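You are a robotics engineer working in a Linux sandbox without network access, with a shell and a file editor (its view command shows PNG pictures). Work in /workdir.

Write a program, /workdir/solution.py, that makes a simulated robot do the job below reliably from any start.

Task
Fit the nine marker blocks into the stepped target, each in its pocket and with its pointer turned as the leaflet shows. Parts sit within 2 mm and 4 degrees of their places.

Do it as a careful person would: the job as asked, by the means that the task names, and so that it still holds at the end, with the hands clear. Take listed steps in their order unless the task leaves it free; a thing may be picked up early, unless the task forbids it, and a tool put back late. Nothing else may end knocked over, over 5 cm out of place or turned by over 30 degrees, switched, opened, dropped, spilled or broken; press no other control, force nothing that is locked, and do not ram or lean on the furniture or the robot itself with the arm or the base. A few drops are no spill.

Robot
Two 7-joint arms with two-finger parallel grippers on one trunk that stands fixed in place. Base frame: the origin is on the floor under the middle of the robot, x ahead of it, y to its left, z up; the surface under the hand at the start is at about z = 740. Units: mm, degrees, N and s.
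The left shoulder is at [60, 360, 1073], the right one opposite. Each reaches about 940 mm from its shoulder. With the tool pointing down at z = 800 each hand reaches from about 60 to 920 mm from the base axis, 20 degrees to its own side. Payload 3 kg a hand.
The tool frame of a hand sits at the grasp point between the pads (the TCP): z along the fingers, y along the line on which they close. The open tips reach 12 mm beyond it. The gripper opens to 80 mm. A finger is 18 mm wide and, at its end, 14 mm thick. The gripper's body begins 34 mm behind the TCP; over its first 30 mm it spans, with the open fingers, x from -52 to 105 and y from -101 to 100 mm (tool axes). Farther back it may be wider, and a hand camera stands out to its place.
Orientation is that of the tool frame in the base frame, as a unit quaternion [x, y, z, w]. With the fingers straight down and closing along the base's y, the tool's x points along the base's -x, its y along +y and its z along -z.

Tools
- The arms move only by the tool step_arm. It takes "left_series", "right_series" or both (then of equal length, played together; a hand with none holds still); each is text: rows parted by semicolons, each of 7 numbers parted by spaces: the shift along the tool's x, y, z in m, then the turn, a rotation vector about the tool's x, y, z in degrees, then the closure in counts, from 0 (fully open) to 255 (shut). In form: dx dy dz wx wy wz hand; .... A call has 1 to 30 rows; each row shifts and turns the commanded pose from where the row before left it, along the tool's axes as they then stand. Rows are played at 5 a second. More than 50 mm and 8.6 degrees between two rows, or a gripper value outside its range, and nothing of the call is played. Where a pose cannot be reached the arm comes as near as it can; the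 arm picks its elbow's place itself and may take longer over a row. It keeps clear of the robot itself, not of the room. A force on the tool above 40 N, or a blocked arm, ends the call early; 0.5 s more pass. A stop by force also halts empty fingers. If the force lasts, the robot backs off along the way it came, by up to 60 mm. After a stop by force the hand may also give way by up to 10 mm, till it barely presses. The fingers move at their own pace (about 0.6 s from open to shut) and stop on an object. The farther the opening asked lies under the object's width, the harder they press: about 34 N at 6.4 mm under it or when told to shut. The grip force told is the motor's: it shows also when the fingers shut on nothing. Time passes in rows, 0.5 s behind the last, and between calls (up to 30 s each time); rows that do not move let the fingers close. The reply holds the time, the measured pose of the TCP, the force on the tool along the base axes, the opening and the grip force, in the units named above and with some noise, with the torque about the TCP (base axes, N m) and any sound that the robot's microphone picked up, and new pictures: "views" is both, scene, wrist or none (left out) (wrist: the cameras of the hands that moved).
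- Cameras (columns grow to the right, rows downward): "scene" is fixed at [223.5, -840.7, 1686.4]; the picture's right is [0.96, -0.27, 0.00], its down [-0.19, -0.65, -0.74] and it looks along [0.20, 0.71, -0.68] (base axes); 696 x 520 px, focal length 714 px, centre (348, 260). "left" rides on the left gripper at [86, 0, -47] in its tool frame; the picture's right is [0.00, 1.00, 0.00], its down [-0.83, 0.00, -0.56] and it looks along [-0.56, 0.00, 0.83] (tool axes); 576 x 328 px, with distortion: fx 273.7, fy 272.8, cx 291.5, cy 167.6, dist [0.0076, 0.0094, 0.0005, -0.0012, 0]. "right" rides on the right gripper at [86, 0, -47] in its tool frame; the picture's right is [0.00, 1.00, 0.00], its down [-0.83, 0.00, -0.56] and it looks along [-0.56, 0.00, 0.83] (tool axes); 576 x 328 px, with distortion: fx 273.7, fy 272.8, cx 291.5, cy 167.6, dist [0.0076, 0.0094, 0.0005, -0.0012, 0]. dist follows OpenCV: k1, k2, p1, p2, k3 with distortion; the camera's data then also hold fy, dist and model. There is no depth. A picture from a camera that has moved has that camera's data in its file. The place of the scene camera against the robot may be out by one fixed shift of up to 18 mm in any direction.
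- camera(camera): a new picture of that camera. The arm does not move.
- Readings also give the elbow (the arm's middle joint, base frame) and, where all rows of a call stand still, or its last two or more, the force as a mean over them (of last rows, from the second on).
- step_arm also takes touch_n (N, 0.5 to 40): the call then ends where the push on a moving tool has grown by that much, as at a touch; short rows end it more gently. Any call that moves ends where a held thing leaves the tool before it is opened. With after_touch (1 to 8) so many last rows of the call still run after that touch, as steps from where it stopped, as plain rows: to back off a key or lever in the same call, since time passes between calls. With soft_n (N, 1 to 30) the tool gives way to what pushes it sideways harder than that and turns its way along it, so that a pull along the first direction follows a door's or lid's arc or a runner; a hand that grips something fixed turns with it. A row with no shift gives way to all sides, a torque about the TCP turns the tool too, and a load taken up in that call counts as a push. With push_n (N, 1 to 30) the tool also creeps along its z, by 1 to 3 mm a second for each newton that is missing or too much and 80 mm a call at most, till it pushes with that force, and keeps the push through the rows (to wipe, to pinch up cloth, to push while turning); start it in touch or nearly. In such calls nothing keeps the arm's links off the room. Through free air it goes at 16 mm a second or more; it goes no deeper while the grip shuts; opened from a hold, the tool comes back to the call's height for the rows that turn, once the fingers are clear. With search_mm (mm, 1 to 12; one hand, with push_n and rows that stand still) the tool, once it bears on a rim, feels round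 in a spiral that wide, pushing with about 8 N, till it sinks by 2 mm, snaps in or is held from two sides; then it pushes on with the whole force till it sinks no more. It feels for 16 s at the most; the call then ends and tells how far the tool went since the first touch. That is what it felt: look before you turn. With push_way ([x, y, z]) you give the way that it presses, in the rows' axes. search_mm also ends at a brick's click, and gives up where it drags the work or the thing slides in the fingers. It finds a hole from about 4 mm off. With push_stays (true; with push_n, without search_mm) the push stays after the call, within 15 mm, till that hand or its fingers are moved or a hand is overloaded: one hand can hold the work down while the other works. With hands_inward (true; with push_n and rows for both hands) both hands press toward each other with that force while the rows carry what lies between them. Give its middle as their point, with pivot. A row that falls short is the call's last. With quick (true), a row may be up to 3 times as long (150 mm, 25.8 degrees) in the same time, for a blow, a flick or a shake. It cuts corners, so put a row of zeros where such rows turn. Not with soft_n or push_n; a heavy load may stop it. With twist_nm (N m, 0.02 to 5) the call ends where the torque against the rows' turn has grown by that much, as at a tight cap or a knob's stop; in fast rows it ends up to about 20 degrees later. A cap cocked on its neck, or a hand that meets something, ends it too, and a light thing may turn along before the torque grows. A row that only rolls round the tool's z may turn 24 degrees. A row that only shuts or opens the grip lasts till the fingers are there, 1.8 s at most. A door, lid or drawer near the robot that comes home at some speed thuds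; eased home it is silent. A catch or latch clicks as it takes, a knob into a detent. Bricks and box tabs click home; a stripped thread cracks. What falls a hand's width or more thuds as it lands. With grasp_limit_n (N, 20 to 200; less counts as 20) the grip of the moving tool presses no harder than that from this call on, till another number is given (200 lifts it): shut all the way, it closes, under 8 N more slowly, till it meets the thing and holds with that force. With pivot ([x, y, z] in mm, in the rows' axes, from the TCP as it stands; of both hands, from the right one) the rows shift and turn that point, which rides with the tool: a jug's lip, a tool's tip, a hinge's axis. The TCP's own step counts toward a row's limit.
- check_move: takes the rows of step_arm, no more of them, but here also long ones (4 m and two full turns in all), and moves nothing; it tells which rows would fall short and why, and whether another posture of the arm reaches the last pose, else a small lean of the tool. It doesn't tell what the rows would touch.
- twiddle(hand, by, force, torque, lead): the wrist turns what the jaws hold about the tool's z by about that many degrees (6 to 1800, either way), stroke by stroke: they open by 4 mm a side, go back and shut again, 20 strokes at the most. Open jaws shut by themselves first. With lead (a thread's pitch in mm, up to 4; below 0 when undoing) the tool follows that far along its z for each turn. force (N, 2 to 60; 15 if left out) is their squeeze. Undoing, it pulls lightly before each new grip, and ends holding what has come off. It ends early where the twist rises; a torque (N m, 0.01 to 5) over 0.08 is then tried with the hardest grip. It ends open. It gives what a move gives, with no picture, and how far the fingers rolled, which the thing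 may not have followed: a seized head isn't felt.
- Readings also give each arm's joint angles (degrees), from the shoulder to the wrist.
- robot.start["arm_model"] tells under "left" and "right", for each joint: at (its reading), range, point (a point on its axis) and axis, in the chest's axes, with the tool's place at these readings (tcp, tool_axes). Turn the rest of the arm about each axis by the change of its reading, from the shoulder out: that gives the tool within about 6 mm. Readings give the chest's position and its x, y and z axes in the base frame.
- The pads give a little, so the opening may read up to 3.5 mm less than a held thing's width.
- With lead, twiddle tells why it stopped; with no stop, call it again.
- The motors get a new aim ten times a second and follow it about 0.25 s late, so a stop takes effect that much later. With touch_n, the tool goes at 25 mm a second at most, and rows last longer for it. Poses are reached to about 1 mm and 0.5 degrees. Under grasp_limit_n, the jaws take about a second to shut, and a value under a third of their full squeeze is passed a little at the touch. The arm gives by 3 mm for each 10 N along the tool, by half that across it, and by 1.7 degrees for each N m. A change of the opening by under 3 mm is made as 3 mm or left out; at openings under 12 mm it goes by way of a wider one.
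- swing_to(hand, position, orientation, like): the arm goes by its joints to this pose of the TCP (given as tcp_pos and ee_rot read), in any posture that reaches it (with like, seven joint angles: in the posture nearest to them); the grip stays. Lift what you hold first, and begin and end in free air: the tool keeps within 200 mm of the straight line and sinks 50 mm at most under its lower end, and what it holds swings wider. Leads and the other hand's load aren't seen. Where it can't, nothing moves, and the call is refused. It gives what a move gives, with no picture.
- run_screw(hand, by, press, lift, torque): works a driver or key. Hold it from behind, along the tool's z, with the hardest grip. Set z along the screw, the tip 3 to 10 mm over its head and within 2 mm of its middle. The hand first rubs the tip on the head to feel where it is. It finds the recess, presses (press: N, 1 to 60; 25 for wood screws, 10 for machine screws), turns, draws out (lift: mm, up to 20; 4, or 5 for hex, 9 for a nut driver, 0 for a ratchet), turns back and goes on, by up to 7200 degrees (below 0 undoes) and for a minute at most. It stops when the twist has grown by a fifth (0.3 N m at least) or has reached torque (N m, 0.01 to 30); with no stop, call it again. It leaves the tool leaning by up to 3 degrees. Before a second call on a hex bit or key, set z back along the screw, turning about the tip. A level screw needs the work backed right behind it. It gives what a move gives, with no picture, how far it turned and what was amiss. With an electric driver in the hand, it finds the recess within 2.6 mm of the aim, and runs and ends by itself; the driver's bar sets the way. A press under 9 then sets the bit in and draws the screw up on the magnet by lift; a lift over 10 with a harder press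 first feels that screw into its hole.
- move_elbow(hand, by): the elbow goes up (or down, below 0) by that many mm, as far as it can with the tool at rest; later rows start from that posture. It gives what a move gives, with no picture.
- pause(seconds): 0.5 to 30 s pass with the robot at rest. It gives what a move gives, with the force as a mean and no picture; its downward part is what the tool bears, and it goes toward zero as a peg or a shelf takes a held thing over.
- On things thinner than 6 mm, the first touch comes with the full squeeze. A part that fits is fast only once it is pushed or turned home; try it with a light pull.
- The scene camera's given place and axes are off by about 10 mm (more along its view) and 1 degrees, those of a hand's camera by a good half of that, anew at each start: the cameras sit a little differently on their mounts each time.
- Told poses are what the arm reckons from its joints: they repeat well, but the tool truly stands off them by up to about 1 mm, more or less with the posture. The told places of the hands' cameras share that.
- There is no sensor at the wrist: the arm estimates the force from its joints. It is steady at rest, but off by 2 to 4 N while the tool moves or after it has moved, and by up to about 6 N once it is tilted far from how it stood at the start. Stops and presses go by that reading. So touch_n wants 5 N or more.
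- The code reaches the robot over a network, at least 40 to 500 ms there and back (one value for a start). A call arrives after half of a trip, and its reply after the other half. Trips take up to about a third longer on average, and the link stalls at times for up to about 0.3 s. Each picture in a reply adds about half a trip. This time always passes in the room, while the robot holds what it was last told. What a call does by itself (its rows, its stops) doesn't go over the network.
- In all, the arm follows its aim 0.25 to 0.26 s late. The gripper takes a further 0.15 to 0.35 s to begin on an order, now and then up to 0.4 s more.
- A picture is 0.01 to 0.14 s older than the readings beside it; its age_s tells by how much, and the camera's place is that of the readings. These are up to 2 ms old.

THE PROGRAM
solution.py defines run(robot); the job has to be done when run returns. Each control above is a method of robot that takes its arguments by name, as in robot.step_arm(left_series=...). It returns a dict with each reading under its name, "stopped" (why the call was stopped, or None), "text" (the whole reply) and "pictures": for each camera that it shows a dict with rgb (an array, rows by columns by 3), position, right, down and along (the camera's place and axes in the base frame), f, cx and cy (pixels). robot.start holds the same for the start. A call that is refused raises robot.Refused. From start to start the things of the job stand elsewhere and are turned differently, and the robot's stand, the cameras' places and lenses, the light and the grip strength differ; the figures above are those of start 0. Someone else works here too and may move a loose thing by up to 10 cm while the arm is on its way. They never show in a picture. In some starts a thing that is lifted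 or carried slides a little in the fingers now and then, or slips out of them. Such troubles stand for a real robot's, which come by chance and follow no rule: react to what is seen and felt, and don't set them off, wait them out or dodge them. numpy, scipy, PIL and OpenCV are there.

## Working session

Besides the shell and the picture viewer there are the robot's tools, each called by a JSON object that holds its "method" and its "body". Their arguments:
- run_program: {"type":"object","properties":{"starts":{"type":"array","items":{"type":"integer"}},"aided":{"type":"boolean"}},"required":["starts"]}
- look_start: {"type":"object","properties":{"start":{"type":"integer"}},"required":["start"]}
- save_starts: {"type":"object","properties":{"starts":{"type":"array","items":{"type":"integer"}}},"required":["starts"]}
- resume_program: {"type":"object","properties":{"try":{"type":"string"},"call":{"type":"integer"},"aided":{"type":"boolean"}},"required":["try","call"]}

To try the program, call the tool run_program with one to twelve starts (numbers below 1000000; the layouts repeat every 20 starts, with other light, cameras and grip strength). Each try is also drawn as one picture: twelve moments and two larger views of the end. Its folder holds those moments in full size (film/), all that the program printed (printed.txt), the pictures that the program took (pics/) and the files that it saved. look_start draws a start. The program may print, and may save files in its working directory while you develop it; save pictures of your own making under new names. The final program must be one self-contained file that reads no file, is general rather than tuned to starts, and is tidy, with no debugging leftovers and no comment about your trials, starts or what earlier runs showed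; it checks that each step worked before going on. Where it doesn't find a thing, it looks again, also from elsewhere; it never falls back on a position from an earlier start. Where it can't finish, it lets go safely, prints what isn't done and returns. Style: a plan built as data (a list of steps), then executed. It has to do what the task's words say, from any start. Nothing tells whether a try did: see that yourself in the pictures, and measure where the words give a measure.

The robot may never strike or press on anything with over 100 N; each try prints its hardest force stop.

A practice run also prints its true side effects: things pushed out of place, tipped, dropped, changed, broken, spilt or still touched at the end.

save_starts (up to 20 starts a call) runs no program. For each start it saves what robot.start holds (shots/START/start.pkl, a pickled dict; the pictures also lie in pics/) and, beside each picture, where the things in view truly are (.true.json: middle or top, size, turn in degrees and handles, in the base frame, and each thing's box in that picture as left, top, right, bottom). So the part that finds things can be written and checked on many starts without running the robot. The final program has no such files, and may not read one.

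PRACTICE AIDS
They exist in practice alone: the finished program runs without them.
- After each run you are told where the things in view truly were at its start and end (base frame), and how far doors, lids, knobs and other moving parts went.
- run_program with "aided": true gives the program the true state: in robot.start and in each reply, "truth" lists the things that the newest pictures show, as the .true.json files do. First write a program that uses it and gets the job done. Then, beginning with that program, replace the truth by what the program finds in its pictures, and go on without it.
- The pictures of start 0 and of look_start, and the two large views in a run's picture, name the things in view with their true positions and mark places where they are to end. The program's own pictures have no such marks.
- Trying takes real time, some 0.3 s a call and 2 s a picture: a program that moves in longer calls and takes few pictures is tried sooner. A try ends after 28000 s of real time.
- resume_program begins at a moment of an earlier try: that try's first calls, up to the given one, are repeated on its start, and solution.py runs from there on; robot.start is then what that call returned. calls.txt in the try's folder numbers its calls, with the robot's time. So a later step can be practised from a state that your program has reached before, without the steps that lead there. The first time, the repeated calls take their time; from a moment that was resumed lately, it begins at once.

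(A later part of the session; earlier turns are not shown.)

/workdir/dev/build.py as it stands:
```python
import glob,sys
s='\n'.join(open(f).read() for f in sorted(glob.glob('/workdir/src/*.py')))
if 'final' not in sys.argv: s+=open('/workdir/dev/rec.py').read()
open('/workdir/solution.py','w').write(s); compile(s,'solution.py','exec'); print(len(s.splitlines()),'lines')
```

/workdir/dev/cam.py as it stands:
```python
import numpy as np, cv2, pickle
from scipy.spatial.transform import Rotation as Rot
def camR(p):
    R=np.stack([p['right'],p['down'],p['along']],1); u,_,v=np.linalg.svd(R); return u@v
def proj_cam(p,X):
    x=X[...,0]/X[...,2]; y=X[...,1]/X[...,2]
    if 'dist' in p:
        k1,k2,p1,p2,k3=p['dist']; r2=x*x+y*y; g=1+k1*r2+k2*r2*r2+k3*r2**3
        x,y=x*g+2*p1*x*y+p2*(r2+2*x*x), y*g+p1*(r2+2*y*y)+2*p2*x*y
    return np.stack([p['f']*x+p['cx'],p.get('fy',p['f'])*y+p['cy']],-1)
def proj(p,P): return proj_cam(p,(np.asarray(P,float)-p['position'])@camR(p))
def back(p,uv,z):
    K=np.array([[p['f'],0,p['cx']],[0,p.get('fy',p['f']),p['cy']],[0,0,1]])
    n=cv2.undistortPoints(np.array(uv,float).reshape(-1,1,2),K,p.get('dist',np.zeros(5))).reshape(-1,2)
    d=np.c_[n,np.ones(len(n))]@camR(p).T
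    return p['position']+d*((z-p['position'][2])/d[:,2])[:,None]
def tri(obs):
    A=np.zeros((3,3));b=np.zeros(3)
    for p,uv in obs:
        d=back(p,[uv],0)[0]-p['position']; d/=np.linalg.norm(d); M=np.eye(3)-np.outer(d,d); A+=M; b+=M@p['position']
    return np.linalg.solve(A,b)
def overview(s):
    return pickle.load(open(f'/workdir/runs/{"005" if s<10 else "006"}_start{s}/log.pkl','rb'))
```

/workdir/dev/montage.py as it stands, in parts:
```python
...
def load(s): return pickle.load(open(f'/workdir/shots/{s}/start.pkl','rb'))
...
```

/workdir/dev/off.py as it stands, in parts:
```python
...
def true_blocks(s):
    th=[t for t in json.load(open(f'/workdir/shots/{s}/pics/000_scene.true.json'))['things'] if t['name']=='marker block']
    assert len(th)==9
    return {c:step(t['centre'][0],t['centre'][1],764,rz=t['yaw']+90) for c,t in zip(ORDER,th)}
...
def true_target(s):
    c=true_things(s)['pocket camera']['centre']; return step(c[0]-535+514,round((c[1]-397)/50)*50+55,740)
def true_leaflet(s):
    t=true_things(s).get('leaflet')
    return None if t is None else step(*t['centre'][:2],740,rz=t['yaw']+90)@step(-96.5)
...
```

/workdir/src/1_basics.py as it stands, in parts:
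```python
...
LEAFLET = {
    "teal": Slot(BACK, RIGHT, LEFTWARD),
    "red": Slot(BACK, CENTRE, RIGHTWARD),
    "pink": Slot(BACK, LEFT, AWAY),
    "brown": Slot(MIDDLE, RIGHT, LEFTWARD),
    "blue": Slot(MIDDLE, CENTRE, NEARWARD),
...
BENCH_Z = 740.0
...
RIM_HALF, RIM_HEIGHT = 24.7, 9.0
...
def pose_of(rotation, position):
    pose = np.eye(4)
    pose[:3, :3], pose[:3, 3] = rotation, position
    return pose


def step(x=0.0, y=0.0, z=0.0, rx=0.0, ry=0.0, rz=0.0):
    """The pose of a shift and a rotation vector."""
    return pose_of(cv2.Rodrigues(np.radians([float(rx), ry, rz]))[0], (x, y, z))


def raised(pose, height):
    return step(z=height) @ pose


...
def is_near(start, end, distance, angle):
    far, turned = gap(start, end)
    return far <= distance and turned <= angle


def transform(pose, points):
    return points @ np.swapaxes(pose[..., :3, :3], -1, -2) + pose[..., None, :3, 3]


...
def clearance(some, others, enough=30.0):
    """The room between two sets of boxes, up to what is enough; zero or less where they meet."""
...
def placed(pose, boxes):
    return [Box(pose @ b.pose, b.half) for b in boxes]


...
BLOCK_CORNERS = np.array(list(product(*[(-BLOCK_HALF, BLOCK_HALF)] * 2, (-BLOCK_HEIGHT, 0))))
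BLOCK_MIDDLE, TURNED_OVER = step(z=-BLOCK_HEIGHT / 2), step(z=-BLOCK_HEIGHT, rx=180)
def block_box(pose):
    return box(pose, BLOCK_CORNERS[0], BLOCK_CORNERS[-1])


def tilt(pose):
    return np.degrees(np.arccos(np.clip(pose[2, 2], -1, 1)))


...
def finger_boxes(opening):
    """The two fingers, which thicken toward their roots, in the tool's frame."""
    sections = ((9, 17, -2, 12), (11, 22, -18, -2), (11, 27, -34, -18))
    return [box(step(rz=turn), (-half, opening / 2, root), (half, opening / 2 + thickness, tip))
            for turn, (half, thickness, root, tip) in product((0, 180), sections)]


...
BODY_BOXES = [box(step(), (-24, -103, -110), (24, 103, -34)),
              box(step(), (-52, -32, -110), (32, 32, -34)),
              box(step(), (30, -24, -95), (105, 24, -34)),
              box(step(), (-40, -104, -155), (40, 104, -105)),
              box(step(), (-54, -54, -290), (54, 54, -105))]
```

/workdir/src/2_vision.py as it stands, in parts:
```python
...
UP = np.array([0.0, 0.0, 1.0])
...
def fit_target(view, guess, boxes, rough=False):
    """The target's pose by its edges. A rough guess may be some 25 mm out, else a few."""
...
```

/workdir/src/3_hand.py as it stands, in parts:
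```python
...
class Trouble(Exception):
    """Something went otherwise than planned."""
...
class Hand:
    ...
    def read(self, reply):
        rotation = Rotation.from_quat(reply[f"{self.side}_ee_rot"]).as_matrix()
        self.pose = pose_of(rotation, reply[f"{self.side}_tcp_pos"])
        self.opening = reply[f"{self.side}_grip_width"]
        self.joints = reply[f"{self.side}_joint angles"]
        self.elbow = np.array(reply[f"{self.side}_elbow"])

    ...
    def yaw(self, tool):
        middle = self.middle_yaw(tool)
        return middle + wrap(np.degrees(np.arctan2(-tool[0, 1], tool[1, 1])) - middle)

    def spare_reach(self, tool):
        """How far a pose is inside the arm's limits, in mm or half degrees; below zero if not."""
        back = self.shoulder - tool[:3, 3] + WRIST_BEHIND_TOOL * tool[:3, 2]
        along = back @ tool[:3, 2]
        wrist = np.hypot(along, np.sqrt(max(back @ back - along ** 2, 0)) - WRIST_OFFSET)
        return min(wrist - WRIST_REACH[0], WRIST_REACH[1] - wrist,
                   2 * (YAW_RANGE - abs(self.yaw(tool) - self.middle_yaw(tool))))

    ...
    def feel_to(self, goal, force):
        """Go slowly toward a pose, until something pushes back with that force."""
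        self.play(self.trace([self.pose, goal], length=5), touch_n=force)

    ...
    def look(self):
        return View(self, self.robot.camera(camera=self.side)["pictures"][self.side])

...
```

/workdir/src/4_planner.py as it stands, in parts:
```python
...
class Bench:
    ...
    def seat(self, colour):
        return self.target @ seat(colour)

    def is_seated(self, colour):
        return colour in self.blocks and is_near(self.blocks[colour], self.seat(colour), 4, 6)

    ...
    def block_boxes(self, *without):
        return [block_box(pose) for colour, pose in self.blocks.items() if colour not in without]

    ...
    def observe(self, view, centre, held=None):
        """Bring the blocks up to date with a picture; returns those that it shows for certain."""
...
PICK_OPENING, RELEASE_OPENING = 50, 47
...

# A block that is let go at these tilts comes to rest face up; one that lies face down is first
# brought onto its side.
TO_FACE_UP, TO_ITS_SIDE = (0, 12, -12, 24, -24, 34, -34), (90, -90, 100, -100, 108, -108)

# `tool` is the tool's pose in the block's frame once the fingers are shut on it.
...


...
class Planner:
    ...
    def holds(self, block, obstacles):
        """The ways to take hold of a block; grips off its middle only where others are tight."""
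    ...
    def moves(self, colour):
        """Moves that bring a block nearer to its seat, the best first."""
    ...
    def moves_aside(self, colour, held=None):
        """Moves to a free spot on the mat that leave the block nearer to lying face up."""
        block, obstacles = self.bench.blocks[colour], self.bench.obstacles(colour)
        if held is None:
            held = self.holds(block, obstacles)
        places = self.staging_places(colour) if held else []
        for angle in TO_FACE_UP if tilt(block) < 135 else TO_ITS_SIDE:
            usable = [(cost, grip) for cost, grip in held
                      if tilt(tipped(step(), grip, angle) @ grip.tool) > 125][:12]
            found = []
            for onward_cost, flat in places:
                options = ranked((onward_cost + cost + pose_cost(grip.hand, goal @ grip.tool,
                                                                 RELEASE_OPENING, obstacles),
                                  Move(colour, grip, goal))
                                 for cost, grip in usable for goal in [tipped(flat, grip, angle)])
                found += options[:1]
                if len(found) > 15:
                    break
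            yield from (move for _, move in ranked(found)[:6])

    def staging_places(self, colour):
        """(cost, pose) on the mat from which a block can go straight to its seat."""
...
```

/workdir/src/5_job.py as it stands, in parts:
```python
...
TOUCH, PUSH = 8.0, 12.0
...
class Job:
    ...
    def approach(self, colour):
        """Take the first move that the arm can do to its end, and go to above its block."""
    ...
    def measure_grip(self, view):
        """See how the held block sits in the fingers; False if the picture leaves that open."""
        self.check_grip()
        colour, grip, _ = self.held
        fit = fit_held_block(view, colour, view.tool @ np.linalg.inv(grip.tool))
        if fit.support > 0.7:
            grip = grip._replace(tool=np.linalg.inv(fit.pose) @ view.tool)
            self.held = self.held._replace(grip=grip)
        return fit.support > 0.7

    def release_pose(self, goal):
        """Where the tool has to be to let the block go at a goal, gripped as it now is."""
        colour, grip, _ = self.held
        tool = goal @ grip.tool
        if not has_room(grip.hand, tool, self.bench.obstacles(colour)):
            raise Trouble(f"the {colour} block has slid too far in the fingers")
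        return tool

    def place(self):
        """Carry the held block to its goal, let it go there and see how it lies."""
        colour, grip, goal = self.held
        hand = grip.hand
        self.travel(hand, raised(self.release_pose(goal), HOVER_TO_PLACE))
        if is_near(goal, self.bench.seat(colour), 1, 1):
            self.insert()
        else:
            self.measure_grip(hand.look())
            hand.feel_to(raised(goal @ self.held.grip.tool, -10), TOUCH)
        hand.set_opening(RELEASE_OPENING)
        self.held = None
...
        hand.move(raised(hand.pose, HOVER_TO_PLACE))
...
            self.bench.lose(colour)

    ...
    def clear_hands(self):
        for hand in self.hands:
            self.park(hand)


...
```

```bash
        self.held = None
        self.bench.note(colour, goal)
        hand.move(raised(hand.pose, HOVER_TO_PLACE))
        if colour not in self.bench.observe(hand.look(), goal[:3, 3]):
            self.bench.lose(colour)

    def insert(self):
        """Lower the held block into its pocket, aiming by a picture that shows them both."""
        colour, hand, bench = self.held.colour, self.held.grip.hand, self.bench
        for _ in range(4):
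            view = hand.look()
            if not self.measure_grip(view):
                raise Trouble(f"the {colour} block does not sit in the fingers as it should")
            block = block_box(view.tool @ np.linalg.inv(self.held.grip.tool))
            fit = fit_target(view, bench.target, [block, *bench.block_boxes(colour)])
            tool = self.release_pose((fit.pose if fit.support > 0.5 else bench.target) @ seat(colour))
            hand.feel_to(raised(tool, RIM_HEIGHT + 6), TOUCH)
            hand.feel_to(raised(tool, -4), PUSH)
            self.check_grip()
            if 2.5 < hand.pose[2, 3] - tool[2, 3] < RIM_HEIGHT + 3:
                hand.feel_for_hole(PUSH)
            if hand.pose[2, 3] - tool[2, 3] < 2.5:
                return
            hand.move(raised(tool, HOVER_TO_PLACE))
        raise Trouble(f"the {colour} block does not go into its pocket")

    def recover(self):
        """After trouble: set down what is still held, and take the hands up off the bench."""
        if self.held and not self.held.grip.hand.is_gripping():
            colour, hand = self.held.colour, self.held.grip.hand
            self.held = None
            self.bench.note(colour, step(*hand.pose[:2, 3], BENCH_Z + BLOCK_HEIGHT))
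            self.bench.lose(colour)
            hand.set_opening(max(PICK_OPENING, hand.opening + 6))
        for hand in self.hands:
            if hand.pose[2, 3] < BENCH_Z + 100:
                hand.move(backed(hand.pose, 45))
        if self.held:
            self.set_aside()

    def set_aside(self):
        """Put the held block on a free spot of the mat, or failing that down where it is."""
        colour, grip, _ = self.held
        hand = grip.hand
        for move in self.planner.moves_aside(colour, [(0, grip)]):
            tool = move.goal @ grip.tool
            route = self.planner.route(hand, hand.pose, raised(tool, HOVER_TO_PLACE), move)
            if route and hand.can_follow([*route, tool]):
                self.held = move
                self.place()
                return
        hand.feel_to(raised(hand.pose, BENCH_Z - hand.pose[2, 3]), TOUCH)
        hand.set_opening(PICK_OPENING)
        self.recover()

    def inspect(self):
        """See every block in its pocket; look for any that is not seen there, and fit it anew."""
        point, doubtful = self.on_bench(0, 0, MIDDLE_STEP + BLOCK_HEIGHT), set(LEAFLET)
        for hand, yaw in product(self.nearer_first(point), (0, 50, -50)):
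            view = self.look_at(hand, point, CLOSE_UP, yaw) if doubtful else None
            if view:
                doubtful -= self.bench.observe(view, point)
        for colour in doubtful:
            self.bench.lose(colour)
        for colour in LEAFLET:
            self.fit(colour)

    def clear_hands(self):
        for hand in self.hands:
            self.park(hand)


# Nothing more is tried after an essential step has failed, except to take the hands clear.
Step = namedtuple("Step", "name action arguments essential")


def build_plan(job):
    return [
        Step("find the target", job.find_target, (), True),
        *(Step(f"look over the {hand.side} half of the bench", job.survey, (hand,), True)
          for hand in job.hands),
        Step("find the leaflet", job.locate_leaflet, (), True),
        *(Step(f"calibrate the {hand.side} camera", job.calibrate, (hand,), True)
          for hand in reversed(job.hands)),
        Step("place the leaflet more exactly", job.locate_leaflet, (), True),
        Step("find the blocks", job.locate_blocks, (), True),
        *(Step(f"fit the {colour} block", job.fit, (colour,), False) for colour in LEAFLET),
        Step("check every block", job.inspect, (), False),
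        Step("take the hands clear", job.clear_hands, (), False),
    ]


def carry_out(job, task, tries=8):
    troubled = False
    for _ in range(tries):
        try:
            if troubled or job.held:
                job.recover()
            task.action(*task.arguments)
            return True
        except Trouble as trouble:
            print(f"{task.name}: {trouble}")
            troubled = True
    return False


def run(robot):
    job = Job(robot)
    *work, finish = build_plan(job)
    for task in work:
        if not carry_out(job, task) and task.essential:
            break
    undone = [] if carry_out(job, finish) else [finish.name]
    undone += [f"fit the {colour} block" for colour in LEAFLET if not job.bench.is_seated(colour)]
    print("Not done: " + "; ".join(undone) if undone else "All nine blocks are in their pockets.")
E
python - <<'E'
p='/workdir/src/4_planner.py'; s=open(p).read()
s=s.replace('''def pick_cost(block''','''def has_room(hand, tool, obstacles):
    """Whether a pose that was planned with room to spare is still free after a correction."""
    shape = placed(tool, BODY_BOXES + finger_boxes(RELEASE_OPENING))
    return hand.spare_reach(tool) > -8 and clearance(shape, obstacles) > -1


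def pick_cost(block''')
open(p,'w').write(s)
E
cat > dev/hooks.py <<'E'
_G = globals()
_wrap(_G, 'spot_target', lambda r, t, v: _note('spot_target %.2f' % r[0], _p(r[1])))
_wrap(_G, 'find_leaflet', lambda r, t, *a: _note('leaflet', 'NONE' if r is None else _p(r), '%.1fs' % t))
_wrap(_G, 'fit_target', lambda r, t, v, g, *a, **k: _note('  fit_target', _f(step_between(g, r.pose), 2), '%.2f/%d' % r[1:]))
_wrap(_G, 'fit_held_block', lambda r, t, v, c, e: _note('  held', c, _f(step_between(v.tool @ step(z=7), r.pose @ np.linalg.inv(e) @ v.tool @ step(z=7)), 2), '%.2f/%d' % r[1:], 'w', v.opening))
_wrap(Hand, 'calibrate', lambda r, t, h, *a: _note('calibrated', h.side, _f(step_between(CAMERA_MOUNT, h.mount), 2), _p(r), _f(h.white_gain, 2)))
_wrap(Job, 'approach', lambda m, t, j, c: _note('MOVE', m.colour, m.grip.hand.side, 'from', _p(j.bench.blocks[m.colour]), 'to', _p(m.goal), 'yaws %.0f %.0f lean %.0f' % (m.grip.hand.yaw(j.bench.blocks[m.colour] @ m.grip.tool), m.grip.hand.yaw(m.goal @ m.grip.tool), np.degrees(np.arcsin(m.grip.tool[2, 0])) * -1), _f((m.grip.tool @ step(z=12))[:3, 3], 0), m.grip.sideways, '' if is_near(m.goal, j.bench.seat(m.colour), 5, 5) else 'ASIDE', _f(m.grip.hand.joints, 0), '%.1fs' % t))
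_wrap(Hand, 'feel_to', lambda r, t, h, g, f: _note('    feel', f, _f(h.pose[:3, 3] - g[:3, 3]), _f(step_between(g, h.pose)[3:]), _R[0].log[-1][2][h.side + '_force'], 'touch' if _R[0].log[-1][2]['stopped'] else ''))
_wrap(Job, 'locate_blocks', lambda r, t, j: _note('blocks', {c: _p(p) for c, p in j.bench.blocks.items()}))
_wrap(Job, 'look_at', lambda r, t, j, h, p, d, y=0: _note('look_at', h.side, _f(p, 0), d, y, 'NONE' if r is None else _p(r.tool)))
_wrap(_G, 'fit_outlines', lambda r, t, v, o: _note('  outlines', len(v), 'NONE' if r is None else _p(r), '%.1fs' % t))
_wrap(Job, 'examine', lambda r, t, j, c, p: _note('EXAMINE', c, _f(p, 0), _p(j.bench.blocks[c]) if r else 'NO', _truth(c)))
_wrap(Job, 'seek', lambda r, t, j, c: r or _note('SEEK FAILED', c, _truth(c)))
def _truth(c):
    for n, k, r in _R[0].log[::-1]:
        if r.get('truth') and n == 'camera':
            return [(x['centre'], x['yaw'], x['tilt']) for x in r['truth'] if x['name'] == 'marker block' and (x['tilt'] or round(x['centre'][2]) not in (752, 764, 780, 796))]
_cmd = Hand.command
def _command(h, control, **k):
    q, p = list(h.joints), h.pose; r = _cmd(h, control, **k)
    if control != 'step_arm': _note('  ' + control, h.side, _f(q, 0), _f(h.joints, 0), _f(step_between(p, h.pose)), r or '')
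    elif 'search_mm' in k: _note('    SEARCH', _f(h.pose[:3, 3] - p[:3, 3]), [l[:200] for l in _R[0].log[-1][2]['text'].split('\n') if 'sank' in l or 'search' in l or 'spiral' in l or 'felt' in l])
    elif 'out of reach' in _R[0].log[-1][2]['text']: _note('  SHORT', _f(h.joints, 0), [l[:200] for l in _R[0].log[-1][2]['text'].split('\n') if 'out of reach' in l])
    return r
Hand.command = _command
_obs = Bench.observe
def _observe(b, v, c, *a):
    before = dict(b.blocks); seen = _obs(b, v, c, *a); out = []
    for k in LEAFLET:
        near = k in before and np.linalg.norm(before[k][:3, 3] - c) < 5
        if k in before and k not in b.blocks: out.append(k + ' LOST')
        elif k in b.blocks and k not in before: out.append(k + ' FOUND ' + _p(b.blocks[k]))
        elif k in seen:
            d = gap(before[k], b.blocks[k])
            if near or d[0] > 3 or d[1] > 4: out.append(k + ' ' + _f(step_between(before[k], b.blocks[k])) + (' seated' if b.is_seated(k) else ''))
        elif near: out.append(k + ' UNSURE')
    _note('  observe', len(seen), '; '.join(out)); return seen
Bench.observe = _observe
# ---- artificial drops, for practising the recovery
import os as _os
if _os.path.exists('/workdir/dev/DROPS'):
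    _cfg = eval(open('/workdir/dev/DROPS').read()); _rng = np.random.default_rng(_cfg['seed']); _travel = Job.travel; _dropped = []
    def _drop_travel(j, hand, goal):
        if j.held and _dropped.count(j.held.colour) < _cfg['each'] and len(_dropped) < _cfg['most'] and _rng.random() < _cfg['p']:
            route = j.planner.route(hand, hand.pose, goal, j.held)
            poses = hand.trace([hand.pose, *route], 10, 3)
            over = [i for i, p in enumerate(poses) if np.abs(p[:2, 3] - j.bench.target[:2, 3]).max() < _cfg['near']]
            if over:
                i = over[int(_rng.integers(len(over)))]; _dropped.append(j.held.colour)
                hand.play(hand.trace([hand.pose, *poses[4:i:4], poses[i], raised(poses[i], _cfg.get('up', 0))]))
                hand.set_opening(60); _note('TESTDROP', _p(hand.pose))
                raise Trouble('test drop')
        _travel(j, hand, goal)
    Job.travel = _drop_travel
E
sed -i 's/np.clip(abs(T\[2, 2\]), 0, 1)/np.clip(T[2, 2], -1, 1)/' dev/rec.py; python dev/build.py; cat dev/plansim.py
```

```text
1581 lines
import sys; sys.path.insert(0,'/workdir/dev')
exec(open('/workdir/dev/off.py').read())
for f in sorted(glob.glob('/workdir/src/[345]_*.py')): exec(compile(open(f).read(),f,'exec'))
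class FakeRobot:
    class Refused(Exception): pass
    def __init__(s): s.start=pickle.load(open('/workdir/shots/0/start.pkl','rb'))
Hand.can_follow=lambda s,w:True
def _mv(s,*w): s.pose=w[-1]
Hand.move=_mv
def off(m):
    tip=(m.grip.tool@step(z=12))[:3,3]; return (f'~{m.grip.sideways}' if m.grip.sideways else '')+('+' if np.hypot(*tip[:2])>5 else '')
def simulate(target,leaflet,blocks,verbose=False):
    job=Job(FakeRobot()); b=job.bench; b.target,b.leaflet,b.blocks=target,leaflet,dict(blocks); out=[]; n=0
    for h in job.hands: h.pose=h.rest
    for c in LEAFLET:
        for i in range(9):
            if b.is_seated(c): break
            try: m=job.approach(c)
            except Trouble as t: out.append(f'!!{t} at {(np.linalg.inv(target)@b.blocks[c])[:2,3].round()}'); return False,out
            seat_=is_near(m.goal,b.seat(m.colour),5,5); n+=1
            lean=-np.degrees(np.arcsin(np.clip((m.goal@m.grip.tool)[2,0],-1,1))); yaw=m.grip.hand.yaw(m.goal@m.grip.tool)
            out.append(m.colour[:3]+m.grip.hand.side[0].upper()+('' if seat_ else '*')+(f'^{lean:.0f}' if abs(lean)>1 else '')+(f'@{yaw:.0f}' if seat_ and abs(yaw)>5 else '')+off(m))
            b.blocks[m.colour]=m.goal; m.grip.hand.pose=raised(m.goal@m.grip.tool,45)
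        else: out.append('!!loop '+c); return False,out
    return True,out
def layout(s):
    T=true_target(s); L=true_leaflet(s)
    if L is None: L=T@step(140,-60,rz=-5)
    return T,L,true_blocks(s)
if __name__=='__main__':
    for s in map(int,sys.argv[1:]) if sys.argv[1:] else range(20):
        t0=time.time(); ok,out=simulate(*layout(s)); print(s,ok,' '.join(out),'%.1fs'%(time.time()-t0))
```

```bash
cd /workdir && cat > dev/ed.py <<'E'
def sub(path, old, new, count=1):
    path='/workdir/src/'+path if not path.startswith('/') else path
    s=open(path).read(); assert old in s, (path, old[:70]); open(path,'w').write(s.replace(old,new,count))
E
python - <<'E'
exec(open('/workdir/dev/ed.py').read())
p='4_planner.py'
sub(p,'''# A block that is let go at these tilts comes to rest face up; one that lies face down is first
# brought onto its side.
TO_FACE_UP, TO_ITS_SIDE = (0, 12, -12, 24, -24, 34, -34), (90, -90, 100, -100, 108, -108)
''','''# Tilts at which a block is let go on the mat, the best first: it then comes to rest face up, on
# its side or face down. A block that has fallen is so turned face up in one or two moves.
RELEASE_TILTS = (0, 12, -12, 24, -24, 34, -34, 90, -90, 100, -100, 108, -108, 180)
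''')
sub(p,'''        """Moves to a free spot on the mat that leave the block nearer to lying face up."""
        block, obstacles = self.bench.blocks[colour], self.bench.obstacles(colour)
        if held is None:
            held = self.holds(block, obstacles)
        places = self.staging_places(colour) if held else []
        for angle in TO_FACE_UP if tilt(block) < 135 else TO_ITS_SIDE:
''','''        """Moves to a free spot on the mat, with the block as nearly face up as may be."""
        obstacles = self.bench.obstacles(colour)
        if held is None:
            held = self.holds(self.bench.blocks[colour], obstacles)
        places = self.staging_places(colour) if held else []
        for angle in RELEASE_TILTS:
''')
p='5_job.py'
sub(p,'''            self.held = self.held._replace(grip=grip)
        return fit.support > 0.7
''','''            self.held = self.held._replace(grip=grip)
        self.bench.blocks[colour] = view.tool @ np.linalg.inv(grip.tool)
        return fit.support > 0.7
''')
sub(p,'''        colour, grip, _ = self.held
        tool = goal @ grip.tool
        if not has_room(grip.hand, tool, self.bench.obstacles(colour)):
            raise Trouble(f"the {colour} block has slid too far in the fingers")
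        return tool
''','''        colour, grip, _ = self.held
        tool, obstacles = goal @ grip.tool, self.bench.obstacles(colour)
        shape = [block_box(raised(goal, RIM_HEIGHT + 5)),
                 *placed(tool, BODY_BOXES + finger_boxes(RELEASE_OPENING))]
        if grip.hand.spare_reach(tool) < -8 or clearance(shape, obstacles) < -1:
            raise Trouble(f"there is no longer room to let the {colour} block go as planned")
        return tool
''')
sub(p,'''        if is_near(goal, self.bench.seat(colour), 1, 1):
            self.insert()
        else:
            self.measure_grip(hand.look())
            hand.feel_to(raised(goal @ self.held.grip.tool, -10), TOUCH)
''','''        if is_near(goal, self.bench.seat(colour), 1, 1):
            self.insert()
        else:
            self.put_on_mat()
''')
sub(p,'''    def insert(self):''','''    def put_on_mat(self):
        colour, grip, goal = self.held
        view = grip.hand.look()
        self.measure_grip(view)
        self.bench.observe(view, goal[:3, 3], held=colour)
        grip.hand.feel_to(raised(self.release_pose(goal), -10), TOUCH)

    def insert(self):''')
sub(p,'''            block = block_box(view.tool @ np.linalg.inv(self.held.grip.tool))
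            fit = fit_target(view, bench.target, [block, *bench.block_boxes(colour)])
            tool = self.release_pose((fit.pose if fit.support > 0.5 else bench.target) @ seat(colour))
''','''            fit = fit_target(view, bench.target, bench.block_boxes())
            target = fit.pose if fit.support > 0.5 else bench.target
            tool = self.release_pose(target @ seat(colour))
''')
p='4_planner.py'
s=open('/workdir/src/'+p).read(); a=s.index('def has_room'); b=s.index('def pick_cost'); open('/workdir/src/'+p,'w').write(s[:a]+s[b:])
E
cat > dev/plansim.py <<'E'
import sys; sys.path.insert(0,'/workdir/dev')
exec(open('/workdir/dev/off.py').read())
for f in sorted(glob.glob('/workdir/src/[345]_*.py')): exec(compile(open(f).read(),f,'exec'))
class FakeRobot:
    class Refused(Exception): pass
    def __init__(s): s.start=pickle.load(open('/workdir/shots/0/start.pkl','rb'))
Hand.can_follow=lambda s,w:True
Hand.raise_elbow=lambda s:None
def _mv(s,*w): s.pose=w[-1]
Hand.move=_mv
def off(m):
    tip=(m.grip.tool@step(z=12))[:3,3]; return (f'~{m.grip.sideways}' if m.grip.sideways else '')+('+' if np.hypot(*tip[:2])>5 else '')
def settle(g):
    t=tilt(g); want=0 if t<55 else 90 if t<120 else 180
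    if abs(t-want)<.5: return g
    ax=np.cross(UP,g[:3,2]); ax/=np.linalg.norm(ax); m=g@BLOCK_MIDDLE
    g=pose_of(step(0,0,0,*ax*(want-t))[:3,:3]@g[:3,:3],m[:3,3])@np.linalg.inv(BLOCK_MIDDLE)
    return raised(g,BENCH_Z-transform(g,BLOCK_CORNERS)[:,2].min())
def simulate(target,leaflet,blocks,verbose=False):
    job=Job(FakeRobot()); b=job.bench; b.target,b.leaflet,b.blocks=target,leaflet,dict(blocks); out=[]; n=0
    for h in job.hands: h.pose=h.rest
    for c in LEAFLET:
        for i in range(9):
            if b.is_seated(c): break
            at=(np.linalg.inv(target)@b.blocks[c])[:2,3].round()
            try: m=job.approach(c)
            except Trouble as t: out.append(f'!!{t} at {at}'); return False,out
            seat_=is_near(m.goal,b.seat(m.colour),5,5); n+=1
            lean=-np.degrees(np.arcsin(np.clip((m.goal@m.grip.tool)[2,0],-1,1))); yaw=m.grip.hand.yaw(m.goal@m.grip.tool)
            out.append(m.colour[:3]+m.grip.hand.side[0].upper()+('' if seat_ else '*')+(f'^{lean:.0f}' if abs(lean)>1 else '')+(f'@{yaw:.0f}' if seat_ and abs(yaw)>5 else '')+off(m)+(f'T{tilt(m.goal):.0f}' if tilt(m.goal)>1 else ''))
            b.blocks[m.colour]=settle(m.goal); m.grip.hand.pose=raised(m.goal@m.grip.tool,45)
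        else: out.append('!!loop '+c); return False,out
    try: job.clear_hands()
    except Trouble as t: out.append(f'!!{t}'); return False,out
    return True,out
def layout(s):
    T=true_target(s); L=true_leaflet(s)
    if L is None: L=T@step(140,-60,rz=-5)
    return T,L,true_blocks(s)
if __name__=='__main__':
    fall='fall' in sys.argv
    for s in [int(a) for a in sys.argv[1:] if a.isdigit()] or range(20):
        t0=time.time(); T,L,B=layout(s)
        if fall:
            B['blue']=settle(B['blue']@step(rx=88)); B['orange']=B['orange']@TURNED_OVER
        ok,out=simulate(T,L,B); print(s,ok,' '.join(out),'%.1fs'%(time.time()-t0))
E
python dev/plansim.py > /tmp/a.txt & python dev/plansim.py fall 0 2 3 5 9 11 13 19; wait; cat /tmp/a.txt
```

```text
0 True teaR@90 redR pinR broL*^-15 broR@180 bluR*^28+T12 bluR yelR purL oraL*^32T108 oraR*^-48T12 oraR greR 2.1s
2 True teaR@90 redR pinL broL bluL*^28+T12 bluL yelR purL oraL*^32T108 oraR*^28+T12 oraR greR*^15 greR 2.7s
3 True teaR^15@90 redL@-90 pinR broL^-15 bluR*^28+T12 bluL purL*^22 yelL purL oraL*^30T100 oraR*^28+T12 oraR greR 2.4s
5 True teaR^8@90 redL^8 pinL^8 broL^15 bluL*^28+T12 bluL yelR^15 purL oraL*^32T108 oraL*^-44T24 oraL greR* greR 1.7s
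9 True teaR redL pinL@-90 broL bluR*^-48T12 bluR yelL purR oraL*^-15T180 oraL*^-50T108 oraR*^28+T12 oraL greL 2.3s
11 True teaL redR pinL* pinL broR bluL*^28+T12 bluL yelR*^22 yelR purL* purR oraL*^30T100 oraL*^28+T12 oraL greR 2.8s
13 True teaR^-22@180 redL^-22@-180 pinL^15 broL^15 bluL*^-48T12 bluL^8 yelL@-180 purL oraL*^30T100 oraL*^26+T24 oraL greR* greL^15 1.9s
19 True teaR^-22 redR@90 pinL broL* broR bluL*^28+T12 bluL yelR@180 purR oraR*^30T100 oraR*^-48T12 oraL greR 3.0s
0 True teaR@90 redR pinR broL*^-15 broR@180 bluR yelR purL oraL^15 greR 0.7s
1 True teaR redL pinL broL bluR yelR*^15 yelR purR oraL greR 0.8s
2 True teaR@90 redR pinL broL bluL yelR purL oraR greR*^15 greR 0.8s
3 True teaR^15@90 redL@-90 pinR broL^-15 bluR purL*^22 yelL purL oraR greR 0.8s
4 True teaL redL^-8@-90 pinL broL bluR yelR purL^-8 oraL^-15 greL* greL 0.7s
5 True teaR^8@90 redL^8 pinL^8 broL^15 bluL yelR^15 purL oraL* oraL greR* greR 0.9s
6 True purL*~-15 teaL redL pinR broL*^15 broL bluR yelR purL oraL greL 1.7s
7 True teaR redL@-90 pinL broR bluL yelR purL oraL greR^-8@180 0.5s
8 True teaR redR^8 pinL@-90 broR bluR yelR purL oraL*^22 oraL greR 0.8s
9 True teaR redL pinL@-90 broL bluL yelL purR oraL*^-15 oraL greL 0.7s
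10 True teaR redL pinR@90 broL bluR yelL purR^-8@180 oraL^8 greL 0.5s
11 True teaL redR pinL* pinL broR bluR^8 yelR*^22 yelR purL* purR oraL greR 1.4s
12 True teaR^8 redL@-90 pinL broL bluR yelR purR oraR greR 0.4s
13 True teaR^-22@180 redL^-22@-180 pinL^15 broL^8 bluL^8 yelL@-180 purL oraL greR* greL^15 0.6s
14 True teaL@-90 redR pinL@-180 broL@-180 bluL yelL purL oraR greL 0.4s
15 True teaL pinR*+ redR@180 pinR broL@-180 bluL^-8 yelL purL^-8@-180 oraL greR^-8@180 1.5s
16 True teaR redL pinL^-15 broL bluL yelL purL^-30@-180 oraL greR*^-8 greR 0.8s
17 True teaR@90 redR pinR broR@180 bluL yelL purL oraL^-15 greR 0.4s
18 True teaL@-90 redR@90 pinR@90 broR bluL yelL purR oraL greR 0.4s
19 True teaR^-22 redR@90 pinL broL* broR bluL@-180 yelR@180 purR oraL greR 0.7s
```

```bash
cd /workdir && python dev/build.py
```

```text
1584 lines
```

{"method": "run_program", "body": {"starts": [5,13], "aided": true}}

```text
start 5: the program ran to its end; ended at 298 s after 168 calls; force stops 0; side effects: tg orange is still touched; picture: runs/010_start5/film.png
truly, at the start (base frame, mm): marker block middle [788.0, -188.0, 752.0], turned 65.0 degrees; marker block middle [796.0, 171.0, 752.0], turned 73.0 degrees; marker block middle [529.0, 218.0, 752.0], turned -38.0 degrees; marker block middle [617.0, -167.0, 752.0], turned -50.0 degrees; marker block middle [495.0, 38.0, 752.0], turned -68.0 degrees; marker block middle [780.0, 243.0, 752.0], turned 5.0 degrees; marker block middle [533.0, -144.0, 752.0], turned 87.0 degrees; marker block middle [706.0, 217.0, 752.0], turned -122.0 degrees; marker block middle [718.0, -192.0, 752.0], turned -94.0 degrees; green lead middle [549.0, -400.0, 743.0]; green plug middle [649.0, -374.0, 747.0], turned -90.0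 degrees; green plug middle [649.0, -426.0, 747.0], turned -90.0 degrees; red plug middle [647.0, -479.0, 747.0], turned -90.0 degrees; red lead middle [550.0, -505.0, 743.0]; red plug middle [647.0, -531.0, 747.0], turned -90.0 degrees; marker tin middle [644.0, 347.0, 752.0], turned -95.0 degrees
truly, at the end (base frame, mm): marker block middle [788.0, -188.0, 752.0], turned 65.0 degrees; marker block middle [752.0, 215.0, 797.0], turned -120.0 degrees; marker block middle [658.0, -65.0, 764.0], turned 90.0 degrees; marker block middle [714.0, 76.0, 780.0], turned -180.0 degrees; marker block middle [714.0, 5.0, 780.0], turned 90.0 degrees; marker block middle [714.0, -65.0, 780.0], turned 0.0 degrees; marker block middle [770.0, 75.0, 796.0], turned -90.0 degrees; marker block middle [770.0, 5.0, 796.0], turned 180.0 degrees; marker block middle [770.0, -65.0, 796.0], turned 1.0 degrees; pocket camera middle [735.0, 347.0, 754.0], turned -86.0 degrees; marker tin middle [644.0, 347.0, 752.0], turned -95.0 degrees; brown mailer right inner wall middle [588.0, 437.0, 741.0], turned to 0.0 degrees (shut 90.0, open 0.0); brown mailer right back ear middle [663.0, 500.0, 741.0], turned to 0.0 degrees (shut 90.0, open 0.0); brown mailer right wall top middle [588.0, 465.0, 741.0], turned to -0.0 degrees (shut 90.0, open 0.0); brown mailer right outer wall middle [588.0, 493.0, 741.0], turned to -0.0 degrees (shut 90.0, open 0.0); leaflet middle [971.0, -83.0, 873.0], turned -97.0 degrees
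truly, parts that move: brown mailer right inner wall turns from 90 (shut) to 0 (open) degrees: 0 at the start, 0 to 0 on the way, 0 at the end; brown mailer right outer wall turns from 90 (shut) to 0 (open) degrees: -0 at the start, -0 to -0 on the way, -0 at the end; brown mailer right wall top turns from 90 (shut) to 0 (open) degrees: -0 at the start, -0 to -0 on the way, -0 at the end; brown mailer right back ear turns from 90 (shut) to 0 (open) degrees: 0 at the start, 0 to 0 on the way, 0 at the end; brown mailer right lid wing turns from 90 (shut) to 0 (open) degrees: 0 at the start, 0 to 0 on the way, 0 at the end; brown mailer lid turns from 90 (shut) to 0 (open) degrees: -0 at the start, -0 to -0 on the way, -0 at the end; brown mailer right front ear turns from 90 (shut) to 0 (open) degrees: -0 at the start, -0 to -0 on the way, -0 at the end; brown mailer front wall turns from 90 (shut) to 0 (open) degrees: 0 at the start, 0 to 0 on the way, 0 at the end
fit the yellow block: the right hand did not arrive: it fell short
py", line 1534, in run
    if not carry_out(job, task) and task.essential:
           ~~~~~~~~~^^^^^^^^^^^
  File "solution.py", line 1522, in carry_out
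    task.action(*task.arguments)
    ~~~~~~~~~~~^^^^^^^^^^^^^^^^^
  File "solution.py", line 1340, in fit
    self.place()
    ~~~~~~~~~~^^
  File "solution.py", line 1415, in place
    self.put_on_mat()
    ~~~~~~~~~~~~~~~^^
  File "solution.py", line 1427, in put_on_mat
    self.bench.observe(view, goal[:3, 3], held=colour)
    ~~~~~~~~~~~~~~~~~~^^^^^^^^^^^^^^^^^^^^^^^^^^^^^^^^
TypeError: _observe() got an unexpected keyword argument 'held'

real 305 s, cpu 22 s, robot 298 s, calls 169

start 13: the program ran to its end; ended at 305 s after 157 calls; force stops 0; side effects: tg purple is still touched; picture: runs/010_start13/film.png
truly, at the start (base frame, mm): marker block middle [743.0, -143.0, 752.0], turned -29.0 degrees; marker block middle [633.0, 24.0, 752.0], turned -82.0 degrees; marker block middle [837.0, 216.0, 752.0], turned -55.0 degrees; marker block middle [568.0, -106.0, 752.0], turned -47.0 degrees; marker block middle [609.0, 230.0, 752.0], turned 104.0 degrees; marker block middle [747.0, 277.0, 752.0], turned -6.0 degrees; marker block middle [647.0, -213.0, 752.0], turned -88.0 degrees; marker block middle [585.0, 120.0, 752.0], turned -58.0 degrees; marker block middle [564.0, -218.0, 752.0], turned -119.0 degrees; green lead middle [599.0, -350.0, 743.0]; green plug middle [699.0, -324.0, 747.0], turned -90.0 degrees; red lead middle [600.0, -455.0, 743.0]; green plug middle [699.0, -376.0, 747.0], turned -90.0 degrees; marker tin middle [694.0, 397.0, 752.0], turned -95.0 degrees; red plug middle [697.0, -429.0, 747.0], turned -90.0 degrees; pocket camera middle [785.0, 397.0, 754.0], turned -86.0 degrees
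truly, at the end (base frame, mm): marker block middle [743.0, -143.0, 752.0], turned -29.0 degrees; marker block middle [633.0, 24.0, 752.0], turned -82.0 degrees; marker block middle [766.0, 265.0, 796.0], turned 1.0 degrees; marker block middle [764.0, 125.0, 780.0], turned 180.0 degrees; marker block middle [764.0, 55.0, 780.0], turned 90.0 degrees; marker block middle [764.0, -15.0, 780.0], turned 0.0 degrees; marker block middle [820.0, 126.0, 796.0], turned -90.0 degrees; marker block middle [820.0, 56.0, 796.0], turned -180.0 degrees; marker block middle [820.0, -14.0, 796.0], turned 0.0 degrees; pocket camera middle [785.0, 397.0, 754.0], turned -86.0 degrees; marker tin middle [694.0, 397.0, 752.0], turned -95.0 degrees; brown mailer right inner wall middle [638.0, 487.0, 741.0], turned to 0.0 degrees (shut 90.0, open 0.0); brown mailer right wall top middle [638.0, 515.0, 741.0], turned to -0.0 degrees (shut 90.0, open 0.0); brown mailer right back ear middle [713.0, 550.0, 741.0], turned to 0.0 degrees (shut 90.0, open 0.0); brown mailer right lid wing middle [792.0, 559.0, 741.0], turned to 0.0 degrees (shut 90.0, open 0.0); brown mailer right outer wall middle [638.0, 543.0, 741.0], turned to -0.0 degrees (shut 90.0, open 0.0)
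truly, parts that move: brown mailer right inner wall turns from 90 (shut) to 0 (open) degrees: 0 at the start, 0 to 0 on the way, 0 at the end; brown mailer right wall top turns from 90 (shut) to 0 (open) degrees: -0 at the start, -0 to -0 on the way, -0 at the end; brown mailer right outer wall turns from 90 (shut) to 0 (open) degrees: -0 at the start, -0 to -0 on the way, -0 at the end; brown mailer right front ear turns from 90 (shut) to 0 (open) degrees: -0 at the start, -0 to -0 on the way, -0 at the end; brown mailer front wall turns from 90 (shut) to 0 (open) degrees: 0 at the start, 0 to 0 on the way, 0 at the end; brown mailer right lid wing turns from 90 (shut) to 0 (open) degrees: 0 at the start, 0 to 0 on the way, 0 at the end; brown mailer right back ear turns from 90 (shut) to 0 (open) degrees: 0 at the start, 0 to 0 on the way, 0 at the end
py", line 1534, in run
    if not carry_out(job, task) and task.essential:
           ~~~~~~~~~^^^^^^^^^^^
  File "solution.py", line 1522, in carry_out
    task.action(*task.arguments)
    ~~~~~~~~~~~^^^^^^^^^^^^^^^^^
  File "solution.py", line 1340, in fit
    self.place()
    ~~~~~~~~~~^^
  File "solution.py", line 1415, in place
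    self.put_on_mat()
    ~~~~~~~~~~~~~~~^^
  File "solution.py", line 1427, in put_on_mat
    self.bench.observe(view, goal[:3, 3], held=colour)
    ~~~~~~~~~~~~~~~~~~^^^^^^^^^^^^^^^^^^^^^^^^^^^^^^^^
TypeError: _observe() got an unexpected keyword argument 'held'

real 308 s, cpu 24 s, robot 304 s, calls 158
```

```bash
cd /workdir && sed -i 's/def _observe(b, v, c, \*a):/def _observe(b, v, c, *a, **kw):/; s/seen = _obs(b, v, c, \*a)/seen = _obs(b, v, c, *a, **kw)/' dev/hooks.py && grep -v "feel 8\|held\|look_at\|fit_target" runs/010_start5/trace.txt | cut -c1-230 | head -75;  grep -E "MOVE|elbow|swing|SEARCH|SHORT|LOST|UNSURE|feel 12" runs/010_start13/trace.txt | cut -c1-230
```

```text
  5     6 spot_target 0.76 [696.0 7.9 740.0 0.0 0.0]
 13    17   move_elbow right [-10 -38 -19 151 -13 66 -20] [-19 -37 -11 152 -7 65 -25] [-0.2 -0.3 0.3 0.0 0.0 -0.0] 
 19    24 leaflet [874.6 -70.7 740.0 -6.0 0.0] 1.1s
 28    37 calibrated right [0.45 -0.10 3.39 0.00 -0.10 -0.09] [713.8 5.8 740.1 0.5 0.2] [1.12 1.08 1.12]
 30    44   move_elbow left [-13 -38 -16 152 -11 66 -21] [-26 -37 -5 152 -3 65 -28] [-0.5 -0.1 0.4 -0.0 -0.1 -0.0] 
 39    59 calibrated left [-0.12 7.86 4.85 -0.45 -0.14 -0.01] [714.2 5.7 740.0 -0.6 0.1] [0.85 0.85 0.89]
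 39    59 leaflet [878.2 -70.0 739.6 -7.6 0.1] 2.3s
 39    59 blocks {'yellow': '[612.8 -167.6 763.9 38.7 1.3]', 'blue': '[492.8 38.2 763.9 21.6 0.4]', 'purple': '[528.3 218.7 764.0 51.1 0.6]', 'red': '[705.4 215.2 763.8 -32.3 0.8]', 'pink': '[529.4 -143.6 764.4 176.3 0.5]', 'brown
 42    76 MOVE teal right from [712.7 -193.6 764.1 -4.8 0.3] to [769.5 -64.9 807.8 89.4 0.1] yaws -5 89 lean 8 [1 0 -11] 0  [10 38 4 104 -11 30 27] 0.1s
 43    76   observe 2 teal [4.6 1.6 0.6 -0.1 -0.5 0.6]
 53    93     feel 12.0 [-0.5 -0.0 2.9] [-0.1 -0.1 -0.1] [-0.9, 0.3, 1.0] touch
 56    96   observe 2 teal [-0.0 0.0 0.0 0.0 0.0 -0.0] seated
 59   106 MOVE red left from [705.4 215.2 763.8 -32.3 0.8] to [770.3 5.1 807.9 -90.6 0.1] yaws 58 -1 lean 8 [0 1 -11] 0  [-2 39 17 103 -28 40 91] 0.1s
 60   106   observe 3 red [-0.9 1.6 1.0 0.6 1.0 0.0]
 70   122     feel 12.0 [0.3 -0.4 4.3] [-0.1 -0.2 -0.0] [-0.8, 0.5, 7.1] 
 73   126   observe 3 red [-0.0 0.0 0.0 -0.0 -0.0 -0.0] seated; orange [-2.5 -2.7 0.4 0.3 0.3 -0.2]
 76   135   move_elbow left [4 67 59 84 -52 68 -113] [34 46 14 87 -6 54 -135] [0.0 0.2 -0.5 0.0 -0.1 0.1] 
 76   135 MOVE pink left from [529.4 -143.6 764.4 176.3 0.5] to [771.1 75.1 808.0 -0.6 0.1] yaws -184 -1 lean 8 [1 0 -11] 0  [34 46 14 87 -6 54 -135] 0.1s
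 77   135   observe 1 pink [-5.0 0.5 0.9 0.2 0.1 0.4]
 87   154     feel 12.0 [0.1 -0.1 4.5] [0.3 -0.1 -0.0] [-1.8, 2.1, 8.8] 
 90   157   observe 4 pink [-0.0 0.0 0.0 -0.0 -0.0 0.0] seated
 93   162   move_elbow left [32 48 -25 94 27 28 -2] [26 46 -18 95 17 26 5] [0.2 -0.5 0.1 -0.1 -0.0 0.0] 
 93   162 MOVE brown left from [781.9 243.9 765.0 93.8 1.0] to [713.5 -64.3 791.9 89.4 0.1] yaws 4 -1 lean 15 [0 -1 -10] 0  [26 46 -18 95 17 26 5] 0.0s
 94   162   observe 2 brown [-0.3 2.2 0.0 0.9 -0.1 0.3]
104   179     feel 12.0 [0.4 0.0 4.1] [-0.1 -0.2 -0.2] [-0.7, 2.1, 7.7] 
107   182   observe 3 brown [0.0 0.0 0.0 0.0 0.0 -0.0] seated
109   189 MOVE blue left from [492.8 38.2 763.9 21.6 0.4] to [714.3 5.7 792.0 179.4 0.1] yaws -158 -1 lean 0 [0 0 -12] 0  [14 24 21 129 -17 29 -110] 0.0s
110   189   observe 1 blue [3.0 -1.5 0.6 0.3 0.5 -0.1]
120   207     feel 12.0 [0.3 -0.4 4.3] [-0.2 -0.3 -0.0] [-1.3, 1.5, 7.5] 
123   210   observe 5 blue [0.0 0.0 0.0 0.0 0.0 0.0] seated
126   222 MOVE yellow right from [612.8 -167.6 763.9 38.7 1.3] to [715.1 75.7 792.1 -90.6 0.1] yaws 129 -1 lean 15 [0 1 -10] 0  [-5 33 22 114 1 42 -115] 0.1s
127   222   observe 1 yellow [4.4 -2.4 1.2 0.8 -1.4 2.3]
137   240     feel 12.0 [0.0 0.5 4.2] [0.0 -0.1 -0.3] [-1.8, -3.0, 6.3] 
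139   243 PRINT fit the yellow block: the right hand did not arrive: it fell short
142   251   move_elbow left [8 -44 -34 150 -24 70 -9] [-18 -37 -12 151 -8 66 -24] [-0.4 -0.2 -0.0 -0.0 0.0 -0.0] 
144   256 MOVE purple left from [528.3 218.7 764.0 51.1 0.6] to [657.5 -63.7 776.0 179.4 0.1] yaws -129 -1 lean 0 [0 0 -12] 0  [19 17 -2 139 -0 23 -111] 0.1s
145   256   observe 1 purple [0.5 -0.9 0.7 -0.4 0.7 0.1]
155   274     feel 12.0 [0.3 -0.4 4.5] [0.1 -0.1 -0.0] [-1.7, 0.3, 7.5] 
158   277   observe 2 purple [0.0 -0.0 0.0 0.0 0.0 0.0] seated
160   283 MOVE orange left from [797.8 170.7 765.5 162.4 0.6] to [751.6 215.3 764.0 -30.6 0.1] yaws -108 59 lean 0 [0 0 -12] 0 ASIDE [16 57 -3 67 2 57 -94] 0.3s
161   283   observe 1 orange [1.1 -0.7 -0.3 0.8 0.1 -0.2]
169   298 Traceback (most recent call last):
  File "solution.py", line 1579, in run
    try: _run(r)
         ~~~~^^^
  File "solution.py", line 1534, in run
    if not carry_out(job, task) and task.essential:
           ~~~~~~~~~^^^^^^^^^^^
  File "solution.py", line 1522, in carry_out
    task.action(*task.arguments)
    ~~~~~~~~~~~^^^^^^^^^^^^^^^^^
  File "solution.py", line 1340, in fit
    self.place()
    ~~~~~~~~~~^^
  File "solution.py", line 1415, in place
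    self.put_on_mat()
    ~~~~~~~~~~~~~~~^^
  File "solution.py", line 1427, in put_on_mat
    ~~~~~~~~~~~~~~~~~~^^^^^^^^^^^^^^^^^^^^^^^^^^^^^^^^

 13    18   move_elbow right [-13 -38 -17 151 -11 66 -21] [-25 -37 -6 152 -4 65 -28] [0.3 0.7 0.3 0.0 0.0 -0.0] 
 30    50   move_elbow left [-13 -38 -16 152 -11 65 -21] [-29 -37 -2 152 -1 64 -30] [-0.1 -0.1 0.2 0.1 -0.0 -0.0] 
 41    84   move_elbow right [-13 -37 -16 151 -11 66 -22] [-29 -36 -2 152 -1 65 -30] [-0.1 -0.0 0.3 -0.1 -0.0 -0.0] 
 43    88 MOVE teal right from [562.6 -218.4 763.9 -28.8 0.5] to [818.8 -15.7 807.4 89.5 0.1] yaws 61 179 lean -22 [0 -2 -9] 0  [1 28 20 118 -29 55 -21] 0.1s
 54   108     feel 12.0 [-0.4 0.2 12.9] [0.2 -0.5 0.1] [-0.9, 0.0, -1.1] touch
 55   112     SEARCH [-1.3 -0.3 -8.4] ['stopped in row 2 (right hand): it sank and bears again, or is held from two sides; the commanded pose is now the measured one']
 62   129   move_elbow left [-4 42 36 102 -36 68 -8] [10 37 20 103 -25 64 -15] [-0.2 -0.2 -0.5 0.1 0.1 0.1] 
 62   129 MOVE red left from [582.5 119.7 764.0 31.2 0.4] to [819.4 54.3 807.6 -90.5 0.1] yaws -59 -181 lean -22 [0 2 -9] 0  [10 37 20 103 -25 64 -15] 0.1s
 73   149     feel 12.0 [-1.2 -1.0 11.7] [-0.1 0.1 0.1] [-0.2, -0.1, 1.0] touch
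 74   152     SEARCH [-0.8 1.3 -8.0] ['stopped in row 2 (left hand): it sank and bears again, or is held from two sides; the commanded pose is now the measured one']
 78   158   move_elbow left [3 60 30 70 -51 42 -130] [15 56 10 71 -28 35 -140] [-0.0 -0.1 0.3 0.0 0.0 -0.0] 
 81   169 MOVE pink left from [645.3 -214.8 764.2 1.6 4.0] to [820.1 124.3 807.7 -0.5 0.1] yaws 2 -1 lean 22 [2 0 -9] 0  [63 69 -28 56 7 48 52] 0.1s
 92   189     feel 12.0 [0.1 0.0 4.3] [-0.2 -0.4 -0.3] [-2.2, 0.2, 8.9] 
 97   197 MOVE brown left from [745.8 275.7 763.9 84.3 0.5] to [762.8 -15.1 791.5 89.5 0.1] yaws -6 -1 lean 8 [0 -1 -11] 0  [19 41 -13 100 14 33 -8] 0.0s
108   215     feel 12.0 [0.7 -0.4 4.3] [-0.0 0.1 -0.2] [-1.2, 1.1, 7.3] 
113   223 MOVE blue left from [609.7 228.5 764.8 -166.7 0.2] to [763.4 54.9 791.6 179.5 0.1] yaws 13 -1 lean 8 [-1 0 -11] 0  [35 26 -19 129 12 20 20] 0.0s
124   241     feel 12.0 [0.7 0.0 4.5] [-0.1 -0.2 -0.3] [-3.1, 0.6, 8.2] 
129   249 MOVE yellow left from [563.5 -106.4 764.0 42.0 1.0] to [764.1 124.9 791.8 -90.5 0.1] yaws -48 -181 lean 0 [0 0 -12] 0  [42 42 0 94 1 44 -6] 0.0s
140   270     feel 12.0 [-0.8 -0.7 10.6] [0.1 0.1 0.1] [-0.3, -0.7, -0.2] touch
141   276     SEARCH [-0.3 0.5 -6.0] ['stopped in row 2 (left hand): it sank and bears again, or is held from two sides; the commanded pose is now the measured one']
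146   284 MOVE purple left from [836.9 214.1 764.6 34.9 0.6] to [706.7 -14.6 775.6 179.5 0.1] yaws -145 -1 lean 0 [0 0 -12] 0  [4 67 14 49 -15 66 -129] 0.0s
149   291 MOVE purple left from [836.2 214.9 763.7 34.7 1.1] to [765.3 264.9 764.1 89.5 0.1] yaws -55 -1 lean 22 [0 -2 -9] 0 ASIDE [-1 56 13 75 11 37 -59] 0.2s
```

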